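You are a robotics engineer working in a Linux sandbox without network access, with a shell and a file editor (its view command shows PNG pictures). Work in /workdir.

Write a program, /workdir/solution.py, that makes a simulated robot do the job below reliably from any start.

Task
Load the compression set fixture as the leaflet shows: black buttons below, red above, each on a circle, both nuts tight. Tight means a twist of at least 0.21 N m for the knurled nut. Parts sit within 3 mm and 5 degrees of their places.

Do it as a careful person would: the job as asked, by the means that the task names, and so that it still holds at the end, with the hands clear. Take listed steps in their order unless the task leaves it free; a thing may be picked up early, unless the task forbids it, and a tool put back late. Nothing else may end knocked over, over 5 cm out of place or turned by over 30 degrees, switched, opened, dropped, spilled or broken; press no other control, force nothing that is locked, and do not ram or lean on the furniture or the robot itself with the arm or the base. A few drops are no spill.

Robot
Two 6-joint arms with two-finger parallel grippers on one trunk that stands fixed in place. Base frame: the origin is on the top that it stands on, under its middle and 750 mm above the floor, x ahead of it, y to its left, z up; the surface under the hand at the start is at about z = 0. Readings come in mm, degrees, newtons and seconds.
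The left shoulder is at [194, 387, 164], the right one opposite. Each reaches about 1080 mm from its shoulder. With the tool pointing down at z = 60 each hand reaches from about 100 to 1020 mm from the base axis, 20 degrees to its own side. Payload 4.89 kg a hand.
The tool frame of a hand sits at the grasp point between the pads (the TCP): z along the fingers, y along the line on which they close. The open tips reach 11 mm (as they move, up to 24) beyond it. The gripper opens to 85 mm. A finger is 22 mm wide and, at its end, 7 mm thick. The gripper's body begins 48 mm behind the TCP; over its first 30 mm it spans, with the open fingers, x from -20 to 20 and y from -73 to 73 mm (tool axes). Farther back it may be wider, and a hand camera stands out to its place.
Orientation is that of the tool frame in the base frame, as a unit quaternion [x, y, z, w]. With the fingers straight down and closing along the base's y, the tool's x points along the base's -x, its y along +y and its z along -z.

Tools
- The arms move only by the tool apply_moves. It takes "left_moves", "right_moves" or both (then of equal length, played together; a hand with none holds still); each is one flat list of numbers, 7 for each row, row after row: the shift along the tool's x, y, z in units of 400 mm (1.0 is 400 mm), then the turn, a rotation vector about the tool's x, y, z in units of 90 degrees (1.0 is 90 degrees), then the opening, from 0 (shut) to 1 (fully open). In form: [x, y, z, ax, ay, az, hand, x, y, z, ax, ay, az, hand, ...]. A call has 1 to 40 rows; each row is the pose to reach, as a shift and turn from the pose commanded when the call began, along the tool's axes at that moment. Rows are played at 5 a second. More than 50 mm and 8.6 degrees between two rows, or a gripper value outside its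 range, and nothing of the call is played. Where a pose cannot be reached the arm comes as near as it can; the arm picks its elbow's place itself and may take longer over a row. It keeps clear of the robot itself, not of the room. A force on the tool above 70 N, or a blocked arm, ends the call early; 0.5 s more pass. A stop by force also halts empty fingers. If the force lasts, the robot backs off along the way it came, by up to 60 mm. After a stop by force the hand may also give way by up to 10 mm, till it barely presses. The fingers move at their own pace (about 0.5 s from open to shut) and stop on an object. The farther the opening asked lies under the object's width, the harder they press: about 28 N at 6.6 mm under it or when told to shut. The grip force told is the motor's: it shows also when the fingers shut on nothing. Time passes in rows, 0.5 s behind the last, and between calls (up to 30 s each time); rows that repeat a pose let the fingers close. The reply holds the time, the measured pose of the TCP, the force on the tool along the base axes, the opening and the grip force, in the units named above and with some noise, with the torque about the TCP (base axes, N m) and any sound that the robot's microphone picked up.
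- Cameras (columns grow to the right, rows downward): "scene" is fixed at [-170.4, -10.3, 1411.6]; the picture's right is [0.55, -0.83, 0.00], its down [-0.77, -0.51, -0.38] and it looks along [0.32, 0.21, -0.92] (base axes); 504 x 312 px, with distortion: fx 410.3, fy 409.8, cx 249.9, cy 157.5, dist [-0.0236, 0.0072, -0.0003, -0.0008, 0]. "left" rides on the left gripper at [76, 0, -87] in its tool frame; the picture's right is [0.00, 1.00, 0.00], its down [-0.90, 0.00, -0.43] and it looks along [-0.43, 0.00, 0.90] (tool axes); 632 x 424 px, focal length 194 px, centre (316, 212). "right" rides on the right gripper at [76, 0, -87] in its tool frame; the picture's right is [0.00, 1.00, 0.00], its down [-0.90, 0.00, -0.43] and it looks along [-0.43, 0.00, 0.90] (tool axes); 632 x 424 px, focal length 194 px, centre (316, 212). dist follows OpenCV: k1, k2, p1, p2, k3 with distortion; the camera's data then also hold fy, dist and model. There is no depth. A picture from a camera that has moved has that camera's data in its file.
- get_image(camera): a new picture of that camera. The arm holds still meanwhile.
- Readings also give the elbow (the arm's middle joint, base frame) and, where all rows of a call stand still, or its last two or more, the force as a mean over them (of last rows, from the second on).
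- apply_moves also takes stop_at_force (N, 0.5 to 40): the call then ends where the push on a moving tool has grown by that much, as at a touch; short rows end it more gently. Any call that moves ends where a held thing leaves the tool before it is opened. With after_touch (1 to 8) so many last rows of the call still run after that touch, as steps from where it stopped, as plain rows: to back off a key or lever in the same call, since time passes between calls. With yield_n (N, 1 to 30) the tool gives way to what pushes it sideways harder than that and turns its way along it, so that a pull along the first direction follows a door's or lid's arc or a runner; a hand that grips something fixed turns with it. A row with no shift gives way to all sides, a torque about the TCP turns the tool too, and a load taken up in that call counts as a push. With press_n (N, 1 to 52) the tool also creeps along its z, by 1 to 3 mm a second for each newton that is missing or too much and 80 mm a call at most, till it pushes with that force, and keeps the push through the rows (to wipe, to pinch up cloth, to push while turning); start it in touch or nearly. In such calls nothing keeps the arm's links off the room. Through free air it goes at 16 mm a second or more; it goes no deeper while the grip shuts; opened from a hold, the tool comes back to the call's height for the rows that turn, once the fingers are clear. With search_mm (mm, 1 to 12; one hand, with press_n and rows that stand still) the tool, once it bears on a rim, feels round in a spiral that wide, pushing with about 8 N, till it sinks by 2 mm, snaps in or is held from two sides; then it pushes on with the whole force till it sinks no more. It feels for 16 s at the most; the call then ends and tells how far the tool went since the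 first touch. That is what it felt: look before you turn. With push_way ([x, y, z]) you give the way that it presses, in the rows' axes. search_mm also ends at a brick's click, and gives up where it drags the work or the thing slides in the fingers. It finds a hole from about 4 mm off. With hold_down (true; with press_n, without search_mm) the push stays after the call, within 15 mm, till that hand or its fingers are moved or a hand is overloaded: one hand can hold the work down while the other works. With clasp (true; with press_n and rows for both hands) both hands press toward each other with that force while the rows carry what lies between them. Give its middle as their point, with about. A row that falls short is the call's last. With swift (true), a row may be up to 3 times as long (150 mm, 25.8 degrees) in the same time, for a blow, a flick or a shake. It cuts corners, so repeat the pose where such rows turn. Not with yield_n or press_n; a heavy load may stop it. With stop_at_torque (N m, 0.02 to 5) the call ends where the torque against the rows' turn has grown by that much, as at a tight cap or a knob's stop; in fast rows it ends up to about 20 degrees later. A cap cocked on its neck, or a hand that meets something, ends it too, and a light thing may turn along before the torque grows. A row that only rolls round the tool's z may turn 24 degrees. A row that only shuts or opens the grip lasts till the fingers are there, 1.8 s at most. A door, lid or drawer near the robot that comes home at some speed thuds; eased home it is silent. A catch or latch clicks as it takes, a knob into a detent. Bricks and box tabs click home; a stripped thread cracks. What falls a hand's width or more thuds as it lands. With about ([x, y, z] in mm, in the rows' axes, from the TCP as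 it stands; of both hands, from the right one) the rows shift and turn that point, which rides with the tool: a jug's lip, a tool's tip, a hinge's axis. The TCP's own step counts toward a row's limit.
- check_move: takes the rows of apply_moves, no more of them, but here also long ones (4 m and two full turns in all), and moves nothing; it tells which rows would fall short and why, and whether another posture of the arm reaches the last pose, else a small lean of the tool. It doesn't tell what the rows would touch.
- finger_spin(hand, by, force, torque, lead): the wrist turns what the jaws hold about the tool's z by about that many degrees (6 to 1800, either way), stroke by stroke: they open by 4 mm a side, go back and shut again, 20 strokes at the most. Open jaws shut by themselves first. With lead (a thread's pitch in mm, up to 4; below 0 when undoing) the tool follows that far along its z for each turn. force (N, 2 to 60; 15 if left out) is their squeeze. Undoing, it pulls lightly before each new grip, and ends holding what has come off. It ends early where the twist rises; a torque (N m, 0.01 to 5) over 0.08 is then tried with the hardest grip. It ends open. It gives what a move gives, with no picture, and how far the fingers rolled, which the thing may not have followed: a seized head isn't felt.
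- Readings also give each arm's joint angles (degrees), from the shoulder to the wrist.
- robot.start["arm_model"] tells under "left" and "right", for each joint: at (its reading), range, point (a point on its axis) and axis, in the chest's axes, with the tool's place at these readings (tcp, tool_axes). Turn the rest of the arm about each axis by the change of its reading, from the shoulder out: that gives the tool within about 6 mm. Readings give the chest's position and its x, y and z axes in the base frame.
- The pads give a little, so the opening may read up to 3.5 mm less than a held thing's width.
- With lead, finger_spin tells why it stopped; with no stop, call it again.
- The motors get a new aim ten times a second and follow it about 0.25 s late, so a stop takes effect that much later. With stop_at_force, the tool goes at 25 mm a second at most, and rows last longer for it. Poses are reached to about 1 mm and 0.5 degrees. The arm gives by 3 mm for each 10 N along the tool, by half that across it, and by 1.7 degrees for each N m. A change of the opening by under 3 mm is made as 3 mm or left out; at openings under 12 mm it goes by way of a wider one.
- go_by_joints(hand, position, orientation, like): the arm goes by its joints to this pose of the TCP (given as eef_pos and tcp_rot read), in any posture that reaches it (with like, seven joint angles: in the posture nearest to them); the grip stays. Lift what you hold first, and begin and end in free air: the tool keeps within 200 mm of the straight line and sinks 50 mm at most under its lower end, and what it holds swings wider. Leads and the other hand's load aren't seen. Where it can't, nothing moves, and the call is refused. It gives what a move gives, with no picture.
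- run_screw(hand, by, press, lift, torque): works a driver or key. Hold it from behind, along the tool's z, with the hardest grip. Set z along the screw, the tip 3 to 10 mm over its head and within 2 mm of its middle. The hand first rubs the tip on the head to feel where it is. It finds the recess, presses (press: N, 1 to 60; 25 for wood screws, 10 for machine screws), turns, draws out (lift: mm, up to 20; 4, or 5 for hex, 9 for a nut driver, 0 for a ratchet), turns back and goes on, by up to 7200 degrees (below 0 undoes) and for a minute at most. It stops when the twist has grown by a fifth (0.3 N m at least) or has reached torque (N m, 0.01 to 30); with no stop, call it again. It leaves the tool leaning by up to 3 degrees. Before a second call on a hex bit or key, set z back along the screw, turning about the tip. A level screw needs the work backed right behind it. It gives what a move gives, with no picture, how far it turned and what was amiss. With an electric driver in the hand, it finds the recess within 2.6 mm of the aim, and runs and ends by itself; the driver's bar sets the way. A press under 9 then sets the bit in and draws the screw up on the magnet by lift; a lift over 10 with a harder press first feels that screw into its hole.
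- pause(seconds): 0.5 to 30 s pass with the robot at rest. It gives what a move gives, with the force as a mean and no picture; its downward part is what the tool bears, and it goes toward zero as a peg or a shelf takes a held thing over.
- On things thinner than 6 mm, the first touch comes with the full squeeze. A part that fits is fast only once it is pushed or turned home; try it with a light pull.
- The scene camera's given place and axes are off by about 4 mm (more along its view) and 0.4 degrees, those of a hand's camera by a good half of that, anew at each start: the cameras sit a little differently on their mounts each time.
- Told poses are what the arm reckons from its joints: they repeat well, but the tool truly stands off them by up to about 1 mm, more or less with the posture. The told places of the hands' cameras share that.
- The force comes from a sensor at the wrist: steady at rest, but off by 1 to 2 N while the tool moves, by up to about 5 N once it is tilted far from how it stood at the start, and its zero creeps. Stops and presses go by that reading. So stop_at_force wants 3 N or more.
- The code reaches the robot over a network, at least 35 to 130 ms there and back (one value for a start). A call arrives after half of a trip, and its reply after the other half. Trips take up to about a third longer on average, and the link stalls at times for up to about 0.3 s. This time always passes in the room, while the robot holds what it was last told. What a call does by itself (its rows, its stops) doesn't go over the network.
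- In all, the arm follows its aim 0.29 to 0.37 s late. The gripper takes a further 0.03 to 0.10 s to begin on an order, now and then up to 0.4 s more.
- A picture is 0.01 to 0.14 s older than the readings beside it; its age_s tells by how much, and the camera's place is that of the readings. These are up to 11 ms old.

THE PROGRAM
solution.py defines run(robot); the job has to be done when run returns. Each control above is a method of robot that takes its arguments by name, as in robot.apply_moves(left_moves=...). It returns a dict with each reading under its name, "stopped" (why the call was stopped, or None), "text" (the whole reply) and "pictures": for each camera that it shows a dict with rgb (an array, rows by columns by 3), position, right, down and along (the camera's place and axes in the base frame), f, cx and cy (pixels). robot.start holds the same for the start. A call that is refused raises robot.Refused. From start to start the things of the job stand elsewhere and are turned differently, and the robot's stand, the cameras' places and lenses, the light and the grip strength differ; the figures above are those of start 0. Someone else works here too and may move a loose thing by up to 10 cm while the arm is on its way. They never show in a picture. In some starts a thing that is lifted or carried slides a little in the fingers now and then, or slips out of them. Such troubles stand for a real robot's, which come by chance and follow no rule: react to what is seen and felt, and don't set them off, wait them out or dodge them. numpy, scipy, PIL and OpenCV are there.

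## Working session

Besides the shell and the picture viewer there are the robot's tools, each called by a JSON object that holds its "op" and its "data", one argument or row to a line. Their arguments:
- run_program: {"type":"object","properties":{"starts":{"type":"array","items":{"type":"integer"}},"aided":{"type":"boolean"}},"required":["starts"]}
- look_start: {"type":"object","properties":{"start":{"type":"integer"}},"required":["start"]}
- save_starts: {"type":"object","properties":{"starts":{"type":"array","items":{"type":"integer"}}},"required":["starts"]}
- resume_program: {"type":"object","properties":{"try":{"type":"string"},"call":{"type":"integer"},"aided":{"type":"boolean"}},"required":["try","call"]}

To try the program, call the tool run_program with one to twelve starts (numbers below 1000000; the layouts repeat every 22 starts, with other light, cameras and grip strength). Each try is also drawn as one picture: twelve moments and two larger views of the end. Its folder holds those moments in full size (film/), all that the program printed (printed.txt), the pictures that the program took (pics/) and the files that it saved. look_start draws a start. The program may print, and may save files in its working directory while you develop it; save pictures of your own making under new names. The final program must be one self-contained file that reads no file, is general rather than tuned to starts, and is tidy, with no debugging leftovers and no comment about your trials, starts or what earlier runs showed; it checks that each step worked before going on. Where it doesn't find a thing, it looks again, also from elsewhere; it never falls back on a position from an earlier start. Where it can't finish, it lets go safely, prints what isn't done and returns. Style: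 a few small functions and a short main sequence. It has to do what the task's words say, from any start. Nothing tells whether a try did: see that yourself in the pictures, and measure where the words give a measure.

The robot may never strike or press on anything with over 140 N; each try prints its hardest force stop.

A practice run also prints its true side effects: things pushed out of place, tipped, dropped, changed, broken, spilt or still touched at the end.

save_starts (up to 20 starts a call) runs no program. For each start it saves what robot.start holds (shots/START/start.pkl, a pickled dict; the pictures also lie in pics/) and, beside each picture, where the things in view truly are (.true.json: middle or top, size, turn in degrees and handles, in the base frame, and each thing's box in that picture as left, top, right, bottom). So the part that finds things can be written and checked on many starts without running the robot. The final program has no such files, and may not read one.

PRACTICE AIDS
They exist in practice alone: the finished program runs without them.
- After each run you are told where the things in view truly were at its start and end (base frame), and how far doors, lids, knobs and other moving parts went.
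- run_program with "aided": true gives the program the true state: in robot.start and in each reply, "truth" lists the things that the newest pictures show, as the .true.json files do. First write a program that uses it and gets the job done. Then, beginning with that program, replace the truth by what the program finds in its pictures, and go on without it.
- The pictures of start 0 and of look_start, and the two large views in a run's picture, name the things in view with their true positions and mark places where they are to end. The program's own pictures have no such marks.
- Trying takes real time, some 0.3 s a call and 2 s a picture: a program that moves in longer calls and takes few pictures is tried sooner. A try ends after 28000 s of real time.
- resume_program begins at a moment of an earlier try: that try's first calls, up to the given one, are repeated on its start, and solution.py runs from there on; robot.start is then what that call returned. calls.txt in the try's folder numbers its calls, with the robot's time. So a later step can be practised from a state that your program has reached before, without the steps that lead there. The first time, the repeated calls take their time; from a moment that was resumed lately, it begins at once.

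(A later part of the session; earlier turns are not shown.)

```bash
cd /workdir; sed -n 1,430p src/d_job.py
```

```text
# ---------------------------------------------------------------- the workplace

# The leaflet's order: each part's kind, its place along the base and the height of its underside.
STACK = ([("ring", at, 17.0) for at in STUDS] + [("black", at, 17.0) for at in CIRCLES] + [("platen", 0.0, 29.5)]
         + [("ring", at, 37.5) for at in STUDS] + [("red", at, 37.5) for at in CIRCLES] + [("platen", 0.0, 50.0)]
         + [("nut", at, 66.0) for at in STUDS])
PARK = {"left": (-351, 669, 430, 165, 0, 0), "right": (437, -286, 400, 0, 0, 0)}
LOOKOUTS = {"left": [(390, 450, 220, 0), (380, 620, 220, 0), (170, 660, 220, 60)],
            "right": [(530, 80, 330, 0), (350, 20, 220, 0), (190, 60, 220, 0), (200, 240, 220, 0), (370, 290, 220, 0)]}
LOOKOUT_CHANGES = [(0, 0, 0, 0), (30, 50, -50, 50), (30, -50, -50, -50)]
LOOK_DISTANCE = 80.0


class Workplace:
    """The two arms and all that is known to stand on the table."""

    def __init__(self, robot):
        self.arms = [Arm(robot, hand) for hand in ARM_FOOT]
        self.parts, self.loaded, self.base, self.bumps = [], [], None, 0
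        self.doubtful = []  # sightings of the base far from its known place
        self.least_match = 0.9  # how well an outline has to match a part on its edge
        self.tries = Counter()  # how often each arm and lean was tried for the step in hand
        # Till the survey has found the leaflets, the hands keep off the whole back of the table.
        self.furniture = [Thing("leaflet", np.array([440.0, y, 0])) for y in (-400, 0, 400, 800)]
        self.clutter = np.full(TABLE.shape[:2], 99.0)

    def other(self, arm):
        return self.arms[arm is self.arms[0]]

    def working_arm(self):
        return min(self.arms, key=lambda arm: arm.parked)

    def seat(self, step):
        kind, along, height = step
        return Thing(kind, self.base.foot + along * direction(self.base.yaw) + height * UP, self.base.yaw)

    def fixture(self):
        steps = [("base", 0, 0)] + [("stud", at, 0) for at in STUDS] + self.loaded
        return [self.seat(step) for step in steps] if self.base else []

    def deck(self):
        """The fixture's uppermost plate."""
        return [thing for thing in self.fixture() if thing.kind in LENGTH][-1]

    def obstacles(self):
        return self.parts + self.furniture + self.fixture()

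    def loose(self, kind):
        return [part for part in self.parts if part.kind == kind]

    def note(self, seen):
        """Puts parts just seen in the place of what was thought to be there."""
        self.parts = seen + [old for old in self.parts if all(flat(old.foot - new.foot) > 16 for new in seen)]

    def missing(self):
        return [step for step in STACK if step not in self.loaded]

    def lacks(self, kind):
        return len(self.loose(kind)) < sum(step[0] == kind for step in self.missing())

    def distance(self, points, things):
        cells = np.moveaxis(points[..., :2] - TABLE[0, 0, :2], -1, 0) / TABLE_STEP
        clutter = outside(ndimage.map_coordinates(self.clutter, cells, order=1, cval=99) - 2, points[..., 2] - 28)
        return np.min([clutter] + [distance_to(thing, points) for thing in things], 0)

    def room(self, arm, poses, spheres, things):
        """For each pose, the least gap between arm and things, the hand's gap to the robot, and the slack in reach."""
        links, _, roll, slack = posture(arm.hand, poses)
        hand = carried(poses, spheres)
        both = np.concatenate([links, hand], 1)
        gap = np.min(self.distance(both[..., :3], things) - both[..., 3], 1)
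        trunk = np.min(distance_to_trunk(hand[..., :3]) - hand[..., 3], 1)
        upper_arm = np.linalg.norm(hand[:, :, None, :3] - links[:, None, :7, :3], axis=3).min(2) - hand[..., 3] - 82
        return gap, np.minimum(trunk, upper_arm.min(1)), np.where(abs(roll) < 168, slack, -1)


def routes(place, arm, goal):
    """Free ways to the goal pose, best first."""
    start, things, found = arm.pose, place.obstacles(), []
    hub = ARM_FOOT[arm.hand] + {"left": [270, 10, 0], "right": [240, 540, 0]}[arm.hand]
    for height in (125, 220, 340):
        first, last = raised(arm.hand, start, height), raised(arm.hand, goal, height)
        turned_first, turned_last = np.r_[first[:3], goal[3:]], np.r_[last[:3], start[3:]]
        via = np.r_[hub[:2], height]
        for middle in ([], [turned_first], [turned_last], [np.r_[via, start[3:]], np.r_[via, goal[3:]]]):
            stops = [start, first, *middle, last, goal]
            legs = [arc(arm.hand, a, b) for a, b in zip(stops, stops[1:]) if np.abs(a - b).max() > 3]
            path = np.vstack(legs + [goal])
            gap, trunk, slack = place.room(arm, np.vstack([path, (path[1:] + path[:-1]) / 2]), arm.spheres(), things)
            wound = np.abs([unwound(arm.hand, pose) - pose for pose in path[::3]]).max() > 90
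            if min(gap.min(), trunk.min(), slack.min()) > 0 and not wound:
                found.append((len(path) + 30 * np.exp(-gap.min() / 8) + 90 * np.exp(-trunk.min() / 15), path))
    return [path for _, path in sorted(found, key=lambda route: route[0])]


def way(place, arm, goal, onward=()):
    """The best path to the goal from which the arm can also go onward, if there is one."""
    return next((path for path in routes(place, arm, goal)[:3] if arm.can_follow(path, onward)), None)


def follow(place, arm, path):
    """Takes the arm along the path; where it meets something, it backs off."""
    arm.parked, behind = False, np.vstack([arm.pose, arm.pose, path[:-2]])
    if arm.play(path):
        place.bumps += 1
        arm.go(behind[np.linalg.norm(path - arm.pose, axis=1).argmin()])
    if np.linalg.norm(arm.pose[:3] - path[-1, :3]) > 8:
        raise Trouble("the arm was stopped on its way")


def travel(place, arm, goal):
    """Takes the arm to the goal, and tells whether there was a way."""
    path = way(place, arm, goal)
    if path is not None:
        follow(place, arm, path)
    return path is not None


def park(place, arm):
    """Takes the arm out of the other one's way, and tells whether it could."""
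    arm.parked = arm.parked or travel(place, arm, np.array(PARK[arm.hand], float))
    return arm.parked


# ---------------------------------------------------------------- finding things

def views_from(place, arm, lookouts, pitch=0):
    """Pictures from those of the lookouts (x, y, z and yaw) that the arm reaches."""
    for lookout in lookouts:
        if park(place, place.other(arm)) and travel(place, arm, unwound(arm.hand, np.r_[lookout, pitch, 0])):
            yield arm.look()


def views_of_table(place, change):
    for arm in sorted(place.arms, key=lambda arm: arm.parked):
        arm.opening = FULLY_OPEN
        yield from views_from(place, arm, np.add(LOOKOUTS[arm.hand], change))


def views_of(place, arm, spot):
    """Pictures of a spot: from where the hand is, then from other sides."""
    yield arm.look()
    yaws = arm.pose[3] + np.array([90, -90, 0, 180, 45, -45])
    yield from views_from(place, arm, np.c_[spot * [1, 1, 0] + 45 * direction(yaws) + 120 * UP, yaws])


def survey(place):
    """Finds the base, the parts and whatever else stands on the table."""
    views = []
    for change in LOOKOUT_CHANGES:
        views += views_of_table(place, change)
        plates = merge([plate for view in views for plate in find_plates(view)], 25)
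        bases = [Thing("base", plate.foot * [1, 1, 0], plate.yaw) for plate in plates if plate.kind == "base"]
        place.parts = [Thing("platen", np.r_[plate.foot[:2], HEIGHT["rest"]], plate.yaw)
                       for plate in plates if plate.kind == "platen"]
        if bases and not place.lacks("platen"):
            break
    if not bases:
        raise Trouble("the fixture's base was not found")
    place.base = bases[0]
    if direction(place.base.yaw) @ from_nearer_foot(place.base) > 0:
        place.base.yaw += 180  # the stud by the robot comes last, as an arm's shoulder may not pass over its nut
    place.furniture = find_leaflets(views) + [Thing("rest", part.foot * [1, 1, 0], part.yaw) for part in place.parts]
    rounds = merge([part for view in views for part in find_rounds(view)], 16)
    place.parts += [part for part in rounds if is_loose(place, part)]
    place.clutter = find_clutter(views, place.parts)


def calibrate(place, arm):
    """Finds the camera's true mount by looking at the base, or else at a platen, from all round."""
    for plate in [place.base] + place.loose("platen"):
        heading = posture(arm.hand, np.r_[plate.top, 0, 0, 0][None])[1][0]
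        turns = ((0, 200), (-135, 125), (-45, 125), (45, 125), (135, 125), (135, 200))
        views = list(views_from(place, arm, [np.r_[plate.foot[:2], z, heading + roll] for roll, z in turns]))
        result = len(views) > 2 and adjust_camera(views, plate)
        if result:
            arm.mount = result[0]
            place.base = result[1] if plate is place.base else place.base
            return


def is_loose(place, part):
    """Whether a round part could stand as it was seen, on the table or on a plate, and is not yet loaded."""
    others = [thing for thing in place.obstacles() if thing.kind in LENGTH or thing.kind == "leaflet"] + place.fixture()
    borne = part.foot[2] == 0 or any(distance_to(thing, part.foot - UP) < 0 for thing in others)
    return borne and all(distance_to(thing, part.foot + 9 * UP) > 8 * (thing.kind != "leaflet") for thing in others)


def find_on_edge(place, view, kind, seen):
    """Parts of the kind that stand on their edges on the table, away from the parts that were seen lying flat."""
    things = seen + place.loose("tube") + place.loose("shell") + place.furniture + place.fixture()
    spots = [spot for spot in blobs(view, kind, WIDTH[kind] / 2) if flat(spot - view.eye) < view.eye[2]
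             and min(place.distance(spot[None], things)[0], distance_to_trunk(spot)) > 1]
    return [part for part in (fit_on_edge(view, kind, spot) for spot in spots) if part.score > place.least_match]


def notice(place, view):
    """Brings the loose parts up to date with a picture; gives those that it shows."""
    plates = [place.deck()] + place.loose("platen")
    levels = {0.0} | {round(plate.top[2], 1) for plate in plates if view.shows(plate.top)}
    seen = [part for z in levels for part in find_rounds(view, z) if is_loose(place, part)]
    seen += [plate for plate in find_plates(view, 15.0)
             if plate.kind == "platen" and flat(plate.foot - place.base.foot) > 50]
    seen = merge([part for part in seen if flat(part.foot - view.eye) < max(view.eye[2], 185)], 16)
    place.note(seen)
    lacking = filter(place.lacks, view.likeness)
    fallen = merge([part for kind in lacking for part in find_on_edge(place, view, kind, seen)], 16)
    place.note(fallen)
    return seen + fallen


def search(place, kind):
    """Looks round the hand, then over the whole table, till no part of the kind is lacking."""
    arm = place.working_arm()
    nearby = views_of(place, arm, arm.pose[:3])
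    for view in chain(nearby, *(views_of_table(place, change) for change in LOOKOUT_CHANGES)):
        notice(place, view)
        if not place.lacks(kind):
            return
    place.least_match = 0.75  # the part may lean on something


def base_sightings(place, view):
    """Places of the base, by the circles or the two rings on the fixture's uppermost plate."""
    z, yaw = place.deck().top[2], place.base.yaw
    fits = [fit_circles(view, np.r_[plate.foot[:2], z], turn(plate.yaw * UP))
            for plate in find_plates(view, z) if abs(plate.top[2] - z) < 2.5]
    slips = place.base.foot + np.outer(CIRCLES[::2], direction(yaw))  # where a ring or nut passes for the third circle
    marks = [(middle, axes[:, 0]) for middle, axes, support in fits if support > 0.7 and flat(middle - slips).min() > 6]
    rings = [part.foot for part in find_rounds(view, z)
             if part.kind == "ring" and all(flat(part.foot - loose.foot) > 28 for loose in place.loose("ring"))]
    marks += [((a + b) / 2, a - b) for a, b in combinations(rings, 2) if abs(flat(a - b) - 2 * STUDS[1]) < 2.5]
    return [Thing("base", middle * [1, 1, 0], yaw + wrap(bearing(along) - yaw, 180)) for middle, along in marks]


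def see_fixture(place, view):
    """Brings the base's place up to date, if the picture shows it; it takes two pictures to show it elsewhere."""
    sightings = base_sightings(place, view)
    for known, seen in product([place.base] + place.doubtful, sightings):
        if flat(seen.foot - known.foot) < 10:
            place.base, place.doubtful = seen, []
            return True
    place.doubtful = sightings or place.doubtful
    return False


def see_held_platen(arm):
    """Finds how a platen lies in the hand; it may have slid down or tipped."""
    if arm.held.kind != "platen":
        return
    view, axes = arm.look(), arm.axes @ arm.held_axes
    top = arm.foot_of_held() + HEIGHT["platen"] * axes[:, 2]
    fits = [fit_circles(view, top - slide * UP, axes, 5, 5, (7, 5, 3, 2.5, 2.5)) for slide in (0, 4, 8, 12)]
    top, axes, support = max(fits, key=lambda fit: fit[2])
    if support > 0.55:
        arm.held_foot = (top - HEIGHT["platen"] * axes[:, 2] - arm.pose[:3]) @ arm.axes
        arm.held_axes = arm.axes.T @ axes


# ---------------------------------------------------------------- picking

NO_LEAN = (0, 0)
LEANS = [(pitch, 0) for pitch in range(-36, 49, 12)]
TIPPING_LEANS = (60, 0), (-30, 0)  # the hand swings from the one to the other to tip a part by a quarter turn
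STROKES = np.arange(45, 151, 15)  # how far the hand may turn a nut before it grips anew
PLATEN_END = 70.0  # where a platen is held to be slid, from its middle
SLIDE = 12.0  # how far down a part may have slid in the fingers


def lean_of(pose):
    return tuple(12 * np.round(pose[4:] / 12))


def grasp_pose(part, yaw, lean, tips=None):
    """The pose at which the shut fingers hold the part where it stands, their tips so far above its underside."""
    pose = np.r_[part.foot, yaw, lean]
    axes, pitch = tool_axes(pose), np.radians(lean[0])
    end = (tips or max(part.height / 2 - 7.5, 1.5)) + PAD_HALF_WIDTH * abs(np.sin(pitch))
    towards_corner = np.clip(15 * pitch, -8, 8) * np.cos(pitch) * direction(yaw)
    return shifted(pose, end * UP - towards_corner - fingertip(WIDTH[part.kind] - 2) * axes[:, 2])


def stances(place, arm, part, lean, aside=0):
    """Costs and poses at which the arm could hold the part where it stands, best first.

    With aside, the hand stands so far off the part's middle, towards its camera, and may be turned any way.
    """
    yaws = part.yaw + np.arange(0, 360, 180 if part.oblong and not aside else 15)
    poses = np.array([unwound(arm.hand, grasp_pose(part.moved(-aside * direction(yaw)), yaw, lean)) for yaw in yaws])
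    above = [np.array([backed_off(pose, back) for pose in poses]) for back in (0, 15, 35, 55, LOOK_DISTANCE)]
    things = [t for t in place.obstacles() if t.kind == "leaflet"
              or t.top[2] > part.foot[2] + 3 and (t.kind != part.kind or flat(t.foot - part.foot) > 8)]
    spheres = hand_spheres(WIDTH[part.kind] + JAW_PLAY)
    gap, trunk, slack = np.min([place.room(arm, level, spheres, things) for level in above], 0)
    cost = (8 * np.exp(-gap / 4) + 23 * np.exp(-trunk / 12) + 3 * np.exp(-slack / 10)
            + 1.5 * max(lean[0] / 12, -lean[0] / 8) ** 1.5
            + (posture(arm.hand, poses)[2] / 130) ** 2 + abs(poses[:, 3] - arm.pose[3]) / 400
            + 3 * arm.parked + place.tries[arm, lean] ** 2)
    least_gap = 14 if lean == TIPPING_LEANS[0] else 1  # leaning so far, the gripper's body hangs low over the table
    free = np.flatnonzero((gap > least_gap) & (trunk > 0) & (slack > 0))
    return [(cost[i], poses[i]) for i in free[np.argsort(cost[free])]]


def best_stroke(ways, pose):
    """Cost and angle of the best clockwise turn from the pose that stays among the free stances."""
    costs = {round((pose[3] - free[3]) / 15): cost for cost, free in ways}
    return min((max(costs.get(i, np.inf) for i in range(angle // 15 + 1)) + 600 / angle, angle) for angle in STROKES)


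def seat_stances(place, arm, seat, lean):
    """The stances at a seat; at a nut's, the hand needs room to turn."""
    ways = stances(place, arm, seat, lean)
    if seat.kind == "nut":
        ways = [(cost, pose) for _, pose in ways if (cost := best_stroke(ways, pose)[0]) < np.inf]
    return sorted(ways, key=lambda way: way[0])


def approach(place, arm, poses, rise):
    """The first of the poses that the arm reaches from rise above, and the path to a look's distance before it."""
    for pose in poses if park(place, place.other(arm)) else []:
        start = backed_off(pose, LOOK_DISTANCE)
        onward = with_margin([start, shifted(pose, rise * UP), shifted(pose, -3 * UP)])
        path = [] if np.abs(start - arm.pose).max() < 5 else way(place, arm, start, onward)
        if path is not None:
            return pose, path
    return None, []


def hover(place, arm, poses, rise=0.0):
    """Takes the arm to a look's distance before one of the poses; gives that pose, or None."""
    pose, path = approach(place, arm, poses, rise)
    if len(path):
        follow(place, arm, path)
    return pose


def rise_over(seat):
    """From how far above its seat a part is lowered."""
    return SLIDE + (10 if seat.kind in BUTTONS else HEIGHT["stud"] - seat.foot[2])


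def reaches(place, seat, arm, lean):
    poses = [pose for _, pose in seat_stances(place, arm, seat, lean)]
    return approach(place, arm, poses, rise_over(seat))[0] is not None


def grips(place, step):
    """Ways to take a part for the step; those that do not lead straight to the seat cost more."""
    for arm, lean in product(place.arms, LEANS):
        onward = seat_stances(place, arm, place.seat(step), lean)
        for part, along in product(place.loose(step[0]), (0, -PLATEN_END, PLATEN_END) if step[0] == "platen" else [0]):
            off_centre, direct = along * direction(part.yaw), bool(onward) and not along
            extra = onward[0][0] if direct else 50 + abs(along) / 2
            on_fixture = distance_to(place.deck(), part.foot) < 1
            if ways := stances(place, arm, part.moved(off_centre), lean):
                cost = ways[0][0] + extra - 80 * on_fixture
                yield cost, [pose for _, pose in ways[:8]], arm, part, off_centre, direct


def choose_grip(place, step):
    """Brings a hand before the part that is best to take for the step."""
    reaches_seat = cache(partial(reaches, place, place.seat(step)))
    for _, poses, arm, part, off_centre, direct in sorted(grips(place, step), key=lambda grip: grip[0]):
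        arm.opening, lean = WIDTH[part.kind] + JAW_PLAY, lean_of(poses[0])
        if (not direct or reaches_seat(arm, lean)) and (pose := hover(place, arm, poses)) is not None:
            place.tries[arm, lean] += 1
            return arm, pose, part, off_centre, direct
    rescue(place, step[0])
    raise Trouble(f"no {step[0]} lay within easy reach")


def look_closely(place, arm, part):
    """The part as the hand's camera now shows it; the looking ends when it has turned up elsewhere."""
    place.parts.remove(part)
    others = len(place.loose(part.kind))
    for view in views_of(place, arm, part.foot):
        for seen in notice(place, view):
            if seen.kind == part.kind and flat(seen.foot - part.foot) < 8:
                return seen
        if len(place.loose(part.kind)) > others and not place.lacks(part.kind):
            break
    raise Trouble(f"a {part.kind} is not where it was")


def reach_down(arm, pose):
    arm.go(backed_off(pose, 26))
    if arm.go(pose, step=5, stop_at_force=8):
        raise Trouble("something is in the fingers' way")


def rescue(place, kind):
    """Takes a round part that lies in a tight spot in whatever way there is, and sets it aside."""
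    parts = place.loose(kind) if kind != "platen" else []
    ways = [(cost + aside + 8 * part.oblong * np.cos(np.radians(pose[3] - part.yaw)) ** 2, arm, part, pose)
            for arm, part, lean, aside in product(place.arms, parts, LEANS[1:5], (1, 4, 7))
            for cost, pose in stances(place, arm, part, lean, aside)[:4]]
    for _, arm, part, pose in sorted(ways, key=lambda way: way[0])[:30]:
        arm.opening = WIDTH[kind] + JAW_PLAY
        if hover(place, arm, [pose]) is not None:
            place.tries[arm, lean_of(pose)] += 1
            seen = look_closely(place, arm, part)
            pose = shifted(pose, seen.foot - part.foot)
            if hover(place, arm, [pose]) is not None:
                place.parts.remove(seen)
                reach_down(arm, pose)
                arm.grip(seen, anyhow=True)
                arm.go(backed_off(pose, LOOK_DISTANCE))
                set_aside(place, arm)
            return


def feel_for_collar(arm, nut, pose):
    """Notes whether the nut that the pose would grip is turned over, by the width of its top."""
    opening = arm.opening
    reach_down(arm, shifted(pose, 12 * UP))
    arm.set_jaws(WIDTH["nut"] / 2)
    narrow = WIDTH["nut"] / 2 + 2 < arm.gap < WIDTH["nut"] - 4
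    arm.set_jaws(opening)
    if narrow:
        arm.go(backed_off(pose, LOOK_DISTANCE))
        knurl_drop = sum(KNURL) - HEIGHT["nut"]
        nut.foot[:2] = (fit_round(arm.look(), "nut", nut.foot - knurl_drop * UP) or nut).foot[:2]
        nut.tilt = TURNED_OVER


def draw_out(place, arm):
    """Slides the platen that is held by one end a little away from the robot; its rest may come along."""
    platen = arm.held
```

```bash
cd /workdir; sed -n 430,840p src/d_job.py
```

```text
    platen = arm.held
    shift = 28 * max(direction(platen.yaw + np.array([90, -90])), key=lambda across: across @ from_nearer_foot(platen))
    arm.go(shifted(arm.pose, shift), step=5, stop_at_force=20)
    arm.release()
    place.parts.append(platen.moved(shift))
    place.furniture += [thing.moved(shift) for thing in place.furniture if thing.kind == "rest"]


def fetch(place, step):
    """Picks up a part for the step; gives the arm that holds it and the hand's lean."""
    if place.lacks(step[0]):
        search(place, step[0])
    arm, pose, part, off_centre, direct = choose_grip(place, step)
    part, lean = look_closely(place, arm, part), lean_of(pose)
    yaw = pose[3] + wrap(part.yaw - pose[3], 180) if part.oblong else pose[3]
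    on_rest = part.kind == "platen" and part.foot[2] > HEIGHT["rest"] - 3
    pose = grasp_pose(part.moved(off_centre), yaw, lean, tips=-5 if on_rest and direct else None)
    if hover(place, arm, [pose]) is None:
        raise Trouble(f"a {part.kind} cannot be reached")
    place.parts.remove(part)
    if part.kind == "nut" and part.tilt == UPRIGHT:
        feel_for_collar(arm, part, pose)
    reach_down(arm, pose)
    arm.grip(part)
    if off_centre.any():
        draw_out(place, arm)
        raise Trouble("a platen lies too near the robot to be lifted")
    arm.go(backed_off(pose, LOOK_DISTANCE))
    return arm, lean


# ---------------------------------------------------------------- placing

PECKS = np.vstack([np.zeros((3, 3)), 1.2 * direction(np.arange(0, 360, 60)), 2.4 * direction(np.arange(0, 360, 40))])


def pose_for(arm, seat, pose):
    """The pose near the given one that stands the held part on the seat."""
    yaw = bearing((tool_axes(pose) @ arm.held_axes)[:, 0])
    yaw += wrap(seat.yaw - yaw, 180) if seat.kind == "platen" else 0
    axes = turn(yaw * UP) @ arm.held_axes.T
    return pose_of(arm.hand, seat.foot - axes @ arm.held_foot, axes)


def pecks(arm, pose):
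    """Lowers the held part on a stud's end again and again, round about the pose; yields how far it sank."""
    height = SLIDE
    for offset in PECKS:
        arm.go(shifted(pose, offset + height * UP))
        for _ in range(2):
            if not arm.go(shifted(pose, offset - 6 * UP), step=1, stop_at_force=6):
                break
        sunk = pose[2] - arm.pose[2]
        height = max(-sunk, 0) + 3
        yield sunk


def lower(arm, pose):
    """Lowers the held part till it rests on something, at about the pose."""
    arm.go(shifted(pose, SLIDE * UP), step=4, stop_at_force=8)
    for _ in range(3):
        if not arm.go(shifted(pose, -6 * UP), step=1.5, stop_at_force=5):
            raise Trouble(f"a {arm.held.kind} found nothing to rest on")
        if arm.pose[2] < pose[2] + 1.5:
            return
    if arm.pose[2] > pose[2] + SLIDE + 3:
        raise Trouble(f"a {arm.held.kind} does not go down")


def set_down(arm, pose):
    arm.go(shifted(pose, (SLIDE + 10) * UP))
    lower(arm, pose)


def thread_on(arm, seat, pose):
    """Feels the held ring or platen on to the studs and lowers it."""
    if not any(sunk > 3.5 for sunk in pecks(arm, shifted(pose, (HEIGHT["stud"] - seat.foot[2]) * UP))):
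        raise Trouble(f"a {seat.kind} does not go on its stud")
    lower(arm, np.r_[arm.pose[:2], pose[2:]])


def stroke_angle(place, arm, nut, pose):
    """How far the hand can turn the nut in one stroke from the pose."""
    _, planned = best_stroke(stances(place, arm, nut, lean_of(pose)), pose)
    for angle in STROKES[STROKES <= planned][::-1]:
        path = screwing(pose, nut.foot, angle)
        if all(map(arm.can_follow, with_margin([*path, backed_off(path[-1], LOOK_DISTANCE)]))):
            return int(angle)
    place.tries[arm, lean_of(pose)] += 5
    raise Trouble("there is no room to turn a nut")


def start_nut(place, arm, seat, pose):
    """Turns the held nut on its stud under light pressure, till it holds against a pull."""
    angle = stroke_angle(place, arm, seat, pose)
    for _ in pecks(arm, shifted(pose, (HEIGHT["stud"] - seat.foot[2]) * UP)):
        arm.play(screwing(arm.pose, arm.foot_of_held(), angle), press_n=4, push_way=(-UP @ arm.axes).tolist())
        if arm.go(shifted(arm.pose, 8 * UP), step=1, stop_at_force=9) and arm.pose[2] > pose[2] - 4:
            return
    raise Trouble("a nut does not take its thread")


def withdraw(arm):
    arm.release()
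    arm.go(backed_off(arm.pose, np.clip(170 - arm.pose[2], 0, LOOK_DISTANCE)))


def hover_at_seat(place, arm, step, lean):
    seat = place.seat(step)
    poses = [pose_for(arm, seat, pose) for _, pose in seat_stances(place, arm, seat, lean)]
    pose = hover(place, arm, poses, rise_over(seat))
    if pose is None:
        place.tries[arm, lean] += 5
        raise Trouble(f"the seat of a {seat.kind} cannot be reached")
    return pose


def inspect(place, arm, steps):
    """Looks at the fixture anew; those of the steps' buttons that it does not see on their circles are missing."""
    buttons, fixture_seen = dict.fromkeys(steps), False
    for view in views_of(place, arm, place.deck().top):
        fixture_seen = see_fixture(place, view) or fixture_seen
        buttons = {step: fit_round(view, step[0], place.seat(step).foot) or seen for step, seen in buttons.items()}
        if fixture_seen and all(buttons.values()):
            break
    for step, seen in buttons.items():
        if not seen or flat(seen.foot - place.seat(step).foot) > 2:
            place.loaded.remove(step)
            raise Trouble(f"a {step[0]} button is off its circle")


def deliver(place, step, arm, lean):
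    """Puts the held part on its seat, as the fixture now stands, and checks that it sits there."""
    kind = step[0]
    hover_at_seat(place, arm, step, lean)
    for view in islice(views_of(place, arm, place.deck().top), 3 if kind == "platen" else 7):
        if see_fixture(place, view):
            break
    pose, seat = hover_at_seat(place, arm, step, lean), place.seat(step)
    if kind in BUTTONS:
        set_down(arm, pose)
    elif kind == "nut":
        start_nut(place, arm, seat, pose)
    else:
        see_held_platen(arm)
        thread_on(arm, seat, pose_for(arm, seat, pose))
    withdraw(arm)
    place.loaded.append(step)
    inspect(place, arm, [step for step in place.loaded if step[0] == kind and kind in BUTTONS])


def free_spots(place, kind):
    """Places on the table, between the arms, with room for a part and the fingers; score is that room."""
    cells = TABLE[::5, ::5].reshape(-1, 3)
    cells = cells[(flat(cells - ARM_FOOT["left"]) > 275) & (flat(cells - ARM_FOOT["right"]) < 880)
                  & (abs(cells[:, 0] - 290) < 140) & (cells[:, 1] > -40)]
    half = (LENGTH.get(kind, WIDTH[kind]) - WIDTH[kind] / 2) / 2
    for yaw in range(0, 180, 15) if kind == "platen" else [0]:
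        spine = np.linspace(-half, half, 9)[:, None, None] * direction(yaw)
        rooms = place.distance(cells + spine + UP, place.obstacles()).min(0) - WIDTH[kind] / 2
        yield from (Thing(kind, cell, yaw, room) for cell, room in zip(cells, rooms) if room > 12)


def spots_for_held(place, arm):
    spots = free_spots(place, arm.held.kind)
    return sorted(spots, key=lambda spot: flat(spot.foot - arm.pose[:3]) / 20 - min(spot.score, 45))[:80]


def set_aside(place, arm):
    """Puts the held part where the other arm reaches it too, or else back where it was."""
    part, lean = arm.held, lean_of(arm.pose)
    tips_clear = part.kind != "platen" or arm.held_foot[2] > fingertip(arm.gap)
    shared = (spot for spot in spots_for_held(place, arm)
              if tips_clear and stances(place, place.other(arm), spot, NO_LEAN) and stances(place, arm, spot, lean))
    for spot in chain(islice(shared, 8), [part]):
        poses = [pose_for(arm, spot, pose) for _, pose in stances(place, arm, spot, lean)[:3]]
        pose = hover(place, arm, poses, rise=SLIDE + 10)
        if pose is not None:
            see_held_platen(arm)
            set_down(arm, pose_for(arm, spot, pose))
            withdraw(arm)
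            place.parts.append(spot)
            return
    raise Trouble(f"there is no free spot for a {part.kind}")


def tip_over(arm, part):
    """Tips a round part by a quarter turn towards its yaw; gives it as it lies then."""
    tipped, (before, after) = replace(part, tilt=part.tilt - ON_EDGE), TIPPING_LEANS
    pose, swung = grasp_pose(part, part.yaw, before), np.r_[0, 0, 0, part.yaw, after]
    arm.go(backed_off(arm.pose, 26), rest=0)
    reach_down(arm, pose)
    arm.grip(part)
    middle = arm.held_foot + part.height / 2 * UP @ arm.axes
    swung[:3] = part.foot + tipped.height / 2 * UP - tool_axes(swung) @ middle
    arm.go(shifted(pose, 25 * UP), rest=0)
    arm.go(shifted(swung, 20 * UP))
    arm.go(shifted(swung, -4 * UP), step=2, stop_at_force=5)
    arm.release()
    return tipped


def tipping_spots(place, arm, leans):
    """The held part at free spots, each with a yaw at which the hand has room in all of the leans."""
    for spot in spots_for_held(place, arm)[::4]:
        costs = [{round(pose[3]): cost for cost, pose in stances(place, arm, spot, lean)} for lean in leans]
        for yaw in sorted(set.intersection(*map(set, costs)), key=lambda yaw: sum(cost[yaw] for cost in costs))[:2]:
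            yield replace(arm.held, foot=spot.foot, yaw=yaw)


def turn_up(place, arm, lean):
    """Takes the held part, which had fallen over, to a free spot and tips it there till it is upright."""
    leans = (lean, *TIPPING_LEANS)
    for part in tipping_spots(place, arm, leans):
        poses = [grasp_pose(part, part.yaw, lean) for lean in leans]
        pose = hover(place, arm, [pose_for(arm, part, poses[0])], rise=SLIDE + 10)
        if pose is not None and all(map(arm.can_follow, with_margin(poses))):
            set_down(arm, pose)
            arm.release()
            while part.tilt != UPRIGHT:
                part = tip_over(arm, part)
            place.parts.append(part)
            return


def regroup(place):
    """After a step that failed: lifts the hand clear, empties it and takes a fresh look."""
    arm = place.working_arm()
    if arm.held and not arm.go(shifted(arm.pose, max(125 - arm.pose[2], 0) * UP), step=5, stop_at_force=25):
        set_aside(place, arm)
    else:
        withdraw(arm)
    notice(place, arm.look())


def persist(place, work, *arguments):
    """Does a piece of work, beginning it anew after a mishap or to change the grip."""
    place.tries.clear()
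    for tries_left in reversed(range(12)):
        try:
            return work(place, *arguments)
        except Trouble as trouble:
            if not tries_left or place.bumps > 1:
                raise
            print(f"Beginning a step anew, as {trouble}.")
        try:
            regroup(place)
        except Trouble:
            regroup(place)


def load_next(place):
    step = place.missing()[0]
    arm, lean = fetch(place, step)
    if arm.held.tilt != UPRIGHT:
        turn_up(place, arm, lean)
        raise Trouble(f"a {step[0]} had fallen over")
    deliver(place, step, arm, lean)


# ---------------------------------------------------------------- tightening

SNUG, TIGHT, FIRM = 0.18, 0.25, 0.28  # twists in N m; what counts as tight leaves a margin for the sensor's noise


def hover_at_nut(place, nut):
    """Brings a hand before a nut on its stud; gives the arm, its pose for a grip and how far it may turn."""
    plans = [(ways, arm) for arm in place.arms for lean in LEANS if (ways := seat_stances(place, arm, nut, lean))]
    for ways, arm in sorted(plans, key=lambda plan: plan[0][0][0]):
        arm.opening = WIDTH["nut"] + JAW_PLAY
        pose = hover(place, arm, [pose for _, pose in ways[:8]])
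        if pose is not None:
            place.tries[arm, lean_of(pose)] += 1
            nut.foot = (fit_round(arm.look(), "nut", nut.foot) or nut).foot
            pose = grasp_pose(nut, pose[3], lean_of(pose), tips=3)
            return arm, pose, stroke_angle(place, arm, nut, shifted(pose, (place.deck().top[2] - nut.foot[2] - 2) * UP))
    raise Trouble("a nut cannot be reached")


def feel(arm, pose):
    """The height at which the shut fingertips meet something, at about the pose."""
    opening, arm.opening = arm.opening, 0
    arm.go(shifted(pose, 14 * UP))
    touched = [arm.go(shifted(pose, -6 * UP), step=step, stop_at_force=5) for step in (2.5, 1)]
    height = tip_corner(arm.pose)[2]
    arm.go(shifted(pose, 20 * UP))
    arm.set_jaws(opening)
    if not touched[-1]:
        raise Trouble("the fingers found nothing to touch")
    return height


def feel_platen(place, arm, nut, pose):
    """Feels the upper platen's height beside a nut, with the hand turned as for the pose, and comes back."""
    middle = place.deck().top
    spots = [Thing("nut", middle + share * (nut.foot - middle) * [1, 1, 0], nut.yaw) for share in (0.5, 0.35, 0)]
    touches = [on_tips(spot.foot, free) for spot in spots for _, free in stances(place, arm, spot, lean_of(pose))]
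    touch = hover(place, arm, sorted(touches, key=lambda touch: abs(touch[3] - pose[3]) // 10)[:8])
    if touch is not None:
        height = feel(arm, touch)
        if hover(place, arm, [pose]) is not None:
            return height
    place.tries[arm, lean_of(pose)] += 5
    raise Trouble("the upper platen cannot be reached")


def turn_nut(arm, nut, pose, by, stroke):
    reach_down(arm, pose)
    for angle in np.diff(np.r_[0:by:stroke, by]):
        path = screwing(pose, nut.foot, angle)
        arm.stroke(path)
        pose[2] = path[-1, 2]
    arm.go(backed_off(pose, 35))


def run_down(place, nut, gap_left):
    """Turns a nut down till the fingertips feel that it stands gap_left above the platen."""
    arm, pose, stroke = hover_at_nut(place, nut)
    platen, seated = feel_platen(place, arm, nut, pose), place.deck().top[2]
    for _ in range(9):
        gap = feel(arm, on_tips(np.r_[nut.foot[:2], seated + HEIGHT["nut"]], pose)) - HEIGHT["nut"] - platen
        nut.foot[2] = seated + gap
        if gap < gap_left + 0.08:
            return withdraw(arm)
        by = (0.75 * (gap - gap_left) + 0.05) / PITCH * 360
        turn_nut(arm, nut, grasp_pose(nut, pose[3], lean_of(pose), tips=5), by, stroke)
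    raise Trouble("a nut does not run down its thread")


def nip_up(place, nut):
    """Turns a nut on by a little in the hardest grip, step by step; gives the highest twist that it bore."""
    arm, pose, _ = hover_at_nut(place, nut)
    reach_down(arm, pose)
    at_rest, highest, arm.opening = arm.twist_about(nut.foot), 0, 0
    arm.play(pose[None], rest=0)
    for turned in range(4, STROKES[0], 4):
        arm.play(screwing(arm.pose, nut.foot, 4)[1:], rest=0)
        highest = max(highest, arm.twist_about(nut.foot) - at_rest)
        if highest > FIRM or highest < SNUG and turned > 30:
            break
    withdraw(arm)
    return highest


def tighten(place):
    """Makes both nuts tight and gives the twists that they bore.

    They are levelled first and then worked by turns, as buttons creep out from under a slanting platen.
    """
    nuts = [place.seat(step) for step in STACK[:-3:-1]]
    for nut, gap_left in zip(nuts, (0.16, 0.1)):
        persist(place, run_down, nut, gap_left)
    twist = others_twist = 0
    for _ in range(20):
        previous, twist = twist, persist(place, nip_up, nuts[0])
        if min(previous, twist) > TIGHT:
            return previous, twist
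        if twist > min(others_twist - 0.1, TIGHT):  # else this nut lags, and has to catch up first
            nuts, others_twist = nuts[::-1], twist
    raise Trouble("the nuts do not come tight")


def views_from_side(place):
    """Pictures that look in between the fixture's plates."""
    yaws = place.base.yaw + np.array([90, -90, 65, -65, 115, -115, 50, -50])
    for arm in sorted(place.arms, key=lambda arm: arm.parked):
        arm.opening = FULLY_OPEN
        yield from views_from(place, arm, np.c_[place.base.foot - 65 * direction(yaws) + 100 * UP, yaws], pitch=-48)


def check_buttons(place):
    """Checks, to about a millimetre more than is allowed, that no button has crept away while the nuts were turned."""
    inspect(place, place.working_arm(), [])
    buttons = [thing for thing in place.fixture() if thing.kind in BUTTONS]
    looks = ([creep(view, button) for button in buttons] for view in islice(views_from_side(place), 3))
    kept = any(flat(shifts - np.median(shifts, 0)).max() < 4 for shifts in looks)
    park(place, place.working_arm())
    if not kept:
        raise Trouble("the buttons are not all seen on their circles")


# ---------------------------------------------------------------- the job

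def stand_back(place):
    """Sets down whatever is still held and takes the hands away."""
    arm = place.working_arm()
    if arm.held:
        arm.go(np.r_[arm.pose[:2], 15, arm.pose[3:]], step=3, stop_at_force=6)
    withdraw(arm)
    if not park(place, arm):
        travel(place, arm, shifted(arm.pose, [40, 0, 100]))


def run(robot):
    place = Workplace(robot)
    try:
        survey(place)
        for arm in reversed(place.arms):
            calibrate(place, arm)
        while place.missing():
            persist(place, load_next)
        twists = tighten(place)
        check_buttons(place)
        print(f"The fixture is loaded, and its nuts bore {twists[0]:.2f} and {twists[1]:.2f} N m.")
    except Trouble as trouble:
        print(f"Not finished: {trouble}. Parts not loaded: {', '.join(step[0] for step in place.missing()) or 'none'}.")
    with suppress(Trouble):
        stand_back(place)
```

```bash
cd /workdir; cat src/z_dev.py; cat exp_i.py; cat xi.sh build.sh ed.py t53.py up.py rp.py
```

```text
# ================= development harness (not part of the final program) =================
import pickle as _pk, time as _tm, traceback as _tb, functools as _ft
np.set_printoptions(suppress=True, precision=2, linewidth=220)
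TRACED = 'survey calibrate adjust_camera fetch deliver thread_on start_nut stroke_angle inspect hover park set_aside look_closely search regroup see_fixture see_held_platen lower draw_out feel_for_collar tip_over turn_up rescue find_on_edge reaches feel feel_platen turn_nut run_down nip_up stand_back check_buttons creep'.split()
_L = []; _P = []; _depth = [0]
def _say(*a):
    _L.append('  ' * _depth[0] + ' '.join(str(x) for x in a))
def _fmt(x):
    if isinstance(x, Thing): return f"{x.kind}{x.foot.round(2)}y{x.yaw:.1f}" + (f"T{x.tilt}s{x.score:.2f}" if x.tilt else '')
    if isinstance(x, Arm): return x.hand
    if isinstance(x, (Workplace, View)): return ''
    if isinstance(x, np.ndarray): return str(x.round(2)) if x.size <= 9 else f'arr{x.shape}'
    if isinstance(x, (list, tuple)): return '(' + ','.join(_fmt(y) for y in x) + ')' if len(x) < 5 else f'list{len(x)}'
    if isinstance(x, float): return f'{x:.2f}'
    return str(x)
_stack = []
def _snap(place):
    T = getattr(place.arms[0].robot, 'truth', None) or []; b = [x for x in T if x['name'] == 'fixture base']
    if not b: return
    c = np.array(b[0]['centre']); R = turn(b[0]['yaw'] * UP).T; o = []
    for x in T:
        q = R @ (np.array(x['centre']) - c); k = x['name'].split()[-1][0]
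        if k in 'bn' and x is not b[0] and abs(q[0]) < 100 and abs(q[1]) < 40: o.append((k, x['centre'][2] > 33, round(q[0]), f"{q[0]:.0f},{q[1]:.0f}" if k == 'b' else f"n{x['centre'][2]:.0f}@{x['yaw']:.0f}"))
    _say(f"SNAP t{place.arms[0].robot.t:.0f}", c[:2], ' '.join(x[3] for x in sorted(o)))
def _trace(name):
    if name not in globals(): return
    f = globals()[name]
    @_ft.wraps(f)
    def g(*a, **k):
        n = len(_L); _say('>', name, *[_fmt(x) for x in a]); _depth[0] += 1; _stack.append((name, [_pk.loads(_pk.dumps(x.__dict__)) if isinstance(x, Thing) else x if isinstance(x,(tuple,str,np.ndarray)) else None for x in a]))
        try: r = f(*a, **k)
        except Trouble as e:
            if not getattr(e,'told',0): _say('!! TROUBLE', e); e.told = 1
            raise
        finally: _depth[0] -= 1; _stack.pop()
        if name == 'see_fixture' and r: r0 = r; r = a[0].base
        if name == 'see_held_platen' and a[0].held.kind == 'platen': _say('held', a[0].held_foot, Rotation.from_matrix(a[0].axes @ a[0].held_axes).as_euler('ZYX', degrees=True))
        if len(_L) == n + 1:
            if name == 'park' and r: _L.pop()
            else: _L[-1] += ' -> ' + _fmt(r)
        else: _say('<', name, _fmt(r))
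        if name in ('run_down', 'nip_up', 'stand_back'): _snap(a[0])
        return bool(r) if name == 'see_fixture' else r
    globals()[name] = g
for _n in TRACED: _trace(_n)
class _Spy:
    def __init__(s, r): s.truth = None; s.r = r; s.start = r.start; s.Refused = r.Refused; s.n = 0; s.t = r.start['time']; s.place = None; s.last = dict(r.start)
    def __getattr__(s, name):
        def call(**k):
            s.n += 1
            try: o = getattr(s.r, name)(**k)
            except s.Refused as e:
                _say(f'#{s.n}', name, 'REFUSED', e); raise
            if name == 'finger_spin' and not hasattr(_Spy, 'k'): _Spy.k = 1; _say([(a, b) for a, b in o.items() if not a.startswith(('left', 'right', 'text', 'pictures', 'truth','chest'))])
            if o.get('truth'): s.truth = o['truth']
            h = k.get('hand') or k.get('camera') or ('left' if 'left_moves' in k else 'right')
            opt = {a: b for a, b in k.items() if not a.endswith('_moves')}
            if name == 'get_image':
                arm = [a for a in s.place.arms if a.hand == h][0]; p = dict(o['pictures'][h]); p['rgb'] = cv2.imencode('.png', p['rgb'])[1]
                _P.append(dict(n=s.n, hand=h, pic=p, truth=o.get('truth'), pose=arm.pose, gap=arm.gap, mount=arm.mount, stack=list(_stack), loaded=len(s.place.loaded),
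                               held=arm.held and (arm.held.kind, arm.held_foot, arm.held_axes), base=s.place.base and dict(s.place.base.__dict__)))
                _say(f'#{s.n} pic', len(_P) - 1, *([(t['centre'], t['yaw']) for t in o.get('truth') or [] if 'nut' in t['name'] or 'base' in t['name']] if len(s.place.loaded) > 12 else []))
            elif name == 'check_move':
                if 'short' in o['text']: _say(f'#{s.n} check', o['text'][:20], o['text'][o['text'].find('(row'):][:90])
            else:
                s.t = o['time']; e = Rotation.from_matrix(Rotation.from_quat(o[h + '_tcp_rot']).as_matrix() @ DOWN).as_euler('ZYX', degrees=True)
                _say(f'#{s.n} t{s.t:.0f}', name if name != 'apply_moves' else f"{h[0]}{len(k[h + '_moves']) // 7}", opt or '', o[h + '_eef_pos'], e.round(1), 'F', o[h + '_contact_force'], 'T', o[h + '_ft_torque'], 'w', o[h + '_opening'], o[h + '_grip_force'], repr(o['stopped']) if 'stop_at_torque' in k else '',
                     *[l.replace('; the commanded pose is now the measured one','').replace('the force on the tool changed by as much as was asked','force') for l in o['text'].split('\n') if not l.startswith(('time', 'left_', 'right_', 'chest', 'left j', 'right j')) and l.strip()])
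            return o
        return call
_run = run; _init = Workplace.__init__
def run(robot):
    spy = _Spy(robot); t0 = _tm.time()
    def init(self, r): _init(self, r); spy.place = self
    Workplace.__init__ = init
    try: _run(spy)
    except Exception: _say(_tb.format_exc()); print(_tb.format_exc()[-600:])
    finally:
        print(f'loaded {len(spy.place.loaded)} sim {spy.t:.0f}s calls {spy.n} pics {len(_P)} real {_tm.time() - t0:.0f}s')
        open('log.txt', 'w').write('\n'.join(_L) + '\n'); _pk.dump(_P, open('pics.pkl', 'wb'))

# experiment: open the jaws once in mid-carry for every round part; skip tightening
_play = Arm.play; _S = dict(done=set(), place=None, rng=None)
def play(self, path, rest=2, **options):
    place, rng = _S['place'], _S['rng']; key = len(place.loaded)
    if self.held and self.held.kind != 'platen' and self.held.tilt == 0 and key not in _S['done'] and not options and len(path) >= 2 and path[-1, 2] > 90 and rng.random() < (0.45 if self.pose[2] < 60 else 0.9):
        _S['done'].add(key); path = path[:22]; k = int(rng.integers(1, len(path) + 1))
        path = np.vstack([path] + [path[-1]] * 6)[:k + 2]; path = np.vstack([path] + [path[-1]] * 4)
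        _say('===== DROP', self.held.kind, 'near', path[max(k - 2, 0)].round())
        self.move(path, [self.opening] * k + [self.gap + 12] * 2 + [self.opening] * 4)
        return _play(self, self.pose[None], 0)
    return _play(self, path, rest, **options)
Arm.play = play

def run(robot):
    _S['place'] = place = Workplace(robot); _S['rng'] = np.random.default_rng(int(abs(place.arms[0].pose[0] * 10 + place.arms[1].pose[1] * 7 + robot.start['pictures']['left']['rgb'].sum() % 9973)))
    survey(place)
    for arm in reversed(place.arms):
        calibrate(place, arm)
    fails = 0
    while place.missing() and fails < 2:
        try: persist(place, load_next)
        except Trouble as e:
            _say('FAILED', e); print('FAILED', len(place.loaded), e); fails += 1; place.bumps = 0
            place.loaded.append(place.missing()[0])
            with suppress(Trouble): regroup(place)
    with suppress(Trouble): stand_back(place)
def print(*a, _p=print):
    if not str(a[0]).startswith('Beginning'): _p(*a)
#!/bin/sh
cd /workdir; ./build.sh >/dev/null; cat core.py exp_i.py src/z_dev.py > solution.py; python3 -c "import solution"
#!/bin/sh
# ./build.sh dev  -> with logging harness;  ./build.sh -> final
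cd /workdir; cat src/a_vision.py src/b_motion.py src/c_arm.py src/d_job.py > core.py
cp core.py solution.py; [ "$1" = dev ] && cat src/z_dev.py >> solution.py
python3 -c "import solution" && wc -l solution.py
A,B,C,D,Z=['src/'+n+'.py' for n in('a_vision','b_motion','c_arm','d_job','z_dev')]
def sub(f,a,b):
    s=open(f).read(); assert s.count(a)==1,(f,a,s.count(a)); open(f,'w').write(s.replace(a,b))
def fn(f,name,new):
    """replace a top-level function"""
    import re
    s=open(f).read(); m=re.search(r'^def %s\(.*?\n(?=\n\n\S|\Z)'%name,s,re.S|re.M); assert m,name
    open(f,'w').write(s[:m.start()]+new.strip('\n')+'\n'+s[m.end():])
import sys,re,pickle,glob,numpy as np
for d in sorted(sum([glob.glob(f'runs/{r}*') for r in sys.argv[1:]],[])):
    P=pickle.load(open(d+'/pics.pkl','rb')); L=open(d+'/log.txt').read().split('\n'); print('#####',d); line=''; want=None
    for i,l in enumerate(L):
        s=re.sub(r' +',' ',l.strip())
        if s.startswith('====='):
            print(line); kind=s.split()[2]; pos=np.array([float(x) for x in re.search(r'\[(.*?)\]',s)[1].split()]); line=f"{i+1} {kind} {pos[:3].astype(int)}"; want=kind; first=True
        elif s.startswith('!!'):
            w=s[11:]
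            if first_skip:=('did not stay' in w and locals().get('first')): first=False; continue
            line+=' | '+re.sub(r'^(a|no) \S+ ','',w)[:16]
        elif s.startswith(('FAILED','Trace')): line+=f' **{s[:6]}@{i+1}**'
        elif s.startswith('> rescue') and '->' not in s: line+=' R'
        elif s.startswith('> search'): line+=' S'
        elif 'above 70' in s or 'too hard' in s: line+=f' **HARD@{i+1}**'
        m=re.search(r'#\d+ pic (\d+)',s)
        if m and want and P[int(m[1])]['truth']:
            t=[f"{q['name'].split()[-1]}{[int(x) for x in q['centre']]}t{q['tilt']:.0f}" for q in P[int(m[1])]['truth'] if q.get('tilt',0)>8 and 'leaflet' not in q['name']]
            if t: line+=' '+' '.join(t); want=None
    print(line)
# views from the pictures of any run folder (no harness needed)
import json,glob,cv2,numpy as np,os
import core
from core import *
np.set_printoptions(suppress=True,precision=2,linewidth=200)
def view(f,opening=44,mount=np.zeros(6),mod=core):
    d=json.load(open(f[:-4]+'.json')); d['rgb']=cv2.imread(f)[...,::-1].copy()
    axes=np.column_stack([d[k] for k in('right','down','along')])
    v=mod.View(d,np.array(d['position'])-axes@mod.View.FROM_TCP,opening,mount); v.name=os.path.basename(f)[:-4]; return v
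def files(run): return sorted([f for f in glob.glob(f'runs/{run}/pics/*.png') if 'scene' not in f and not os.path.basename(f).startswith('000')],key=lambda f:int(os.path.basename(f).split('_')[0]))
def s(t): return f"{t.kind}({t.foot[0]:.0f},{t.foot[1]:.0f})"+(f"T{t.tilt}y{t.yaw:.0f}" if t.tilt else '')+f"s{t.score:.2f}"
import pickle,cv2,sys,glob,numpy as np
from mont import mont
def pics(run):
    d=glob.glob(f'runs/*{run}*' if 'start' not in run else f'runs/{run}')[0]
    P=pickle.load(open(d+'/pics.pkl','rb'))
    for p in P: p['pic']['rgb']=cv2.imdecode(p['pic']['rgb'],1)
    return P
if __name__=='__main__':
    # rp.py RUN crop|full cols scale idx...
    P=pics(sys.argv[1]); ims=[]
    for i in map(int,sys.argv[5:]):
        im=P[i]['pic']['rgb'][...,::-1]
        im=(im[140:320,216:416] if sys.argv[2]=='crop' else im).copy()
        cv2.putText(im,str(i),(3,12),0,0.4,(0,0,255)); ims.append(im)
    mont(ims,'v/a.png',int(sys.argv[3]),float(sys.argv[4]))
def recal(run):
    """pictures of a run with mount/base redone by the present code; p['view'], p['B']"""
    import core
    P=pics(run); M={};B={}
    for h in('left','right'):
        C=[p for p in P if p['hand']==h and 'calibrate' in [n for n,_ in p['stack']]]
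        r=C and core.adjust_camera([core.View(p['pic'],p['pose'][:3],p['gap'],np.zeros(6)) for p in C],core.Thing(**C[0]['base']))
        M[h],B[h]=r if r else (np.zeros(6),None)
    for p in P:
        p['mount']=M[p['hand']]; p['B']=B[p['hand']]; p['names']=[n for n,_ in p['stack']]
    return P
def view(p):
    import core
    return core.View(p['pic'],p['pose'][:3],p['gap'],p['mount'])
```

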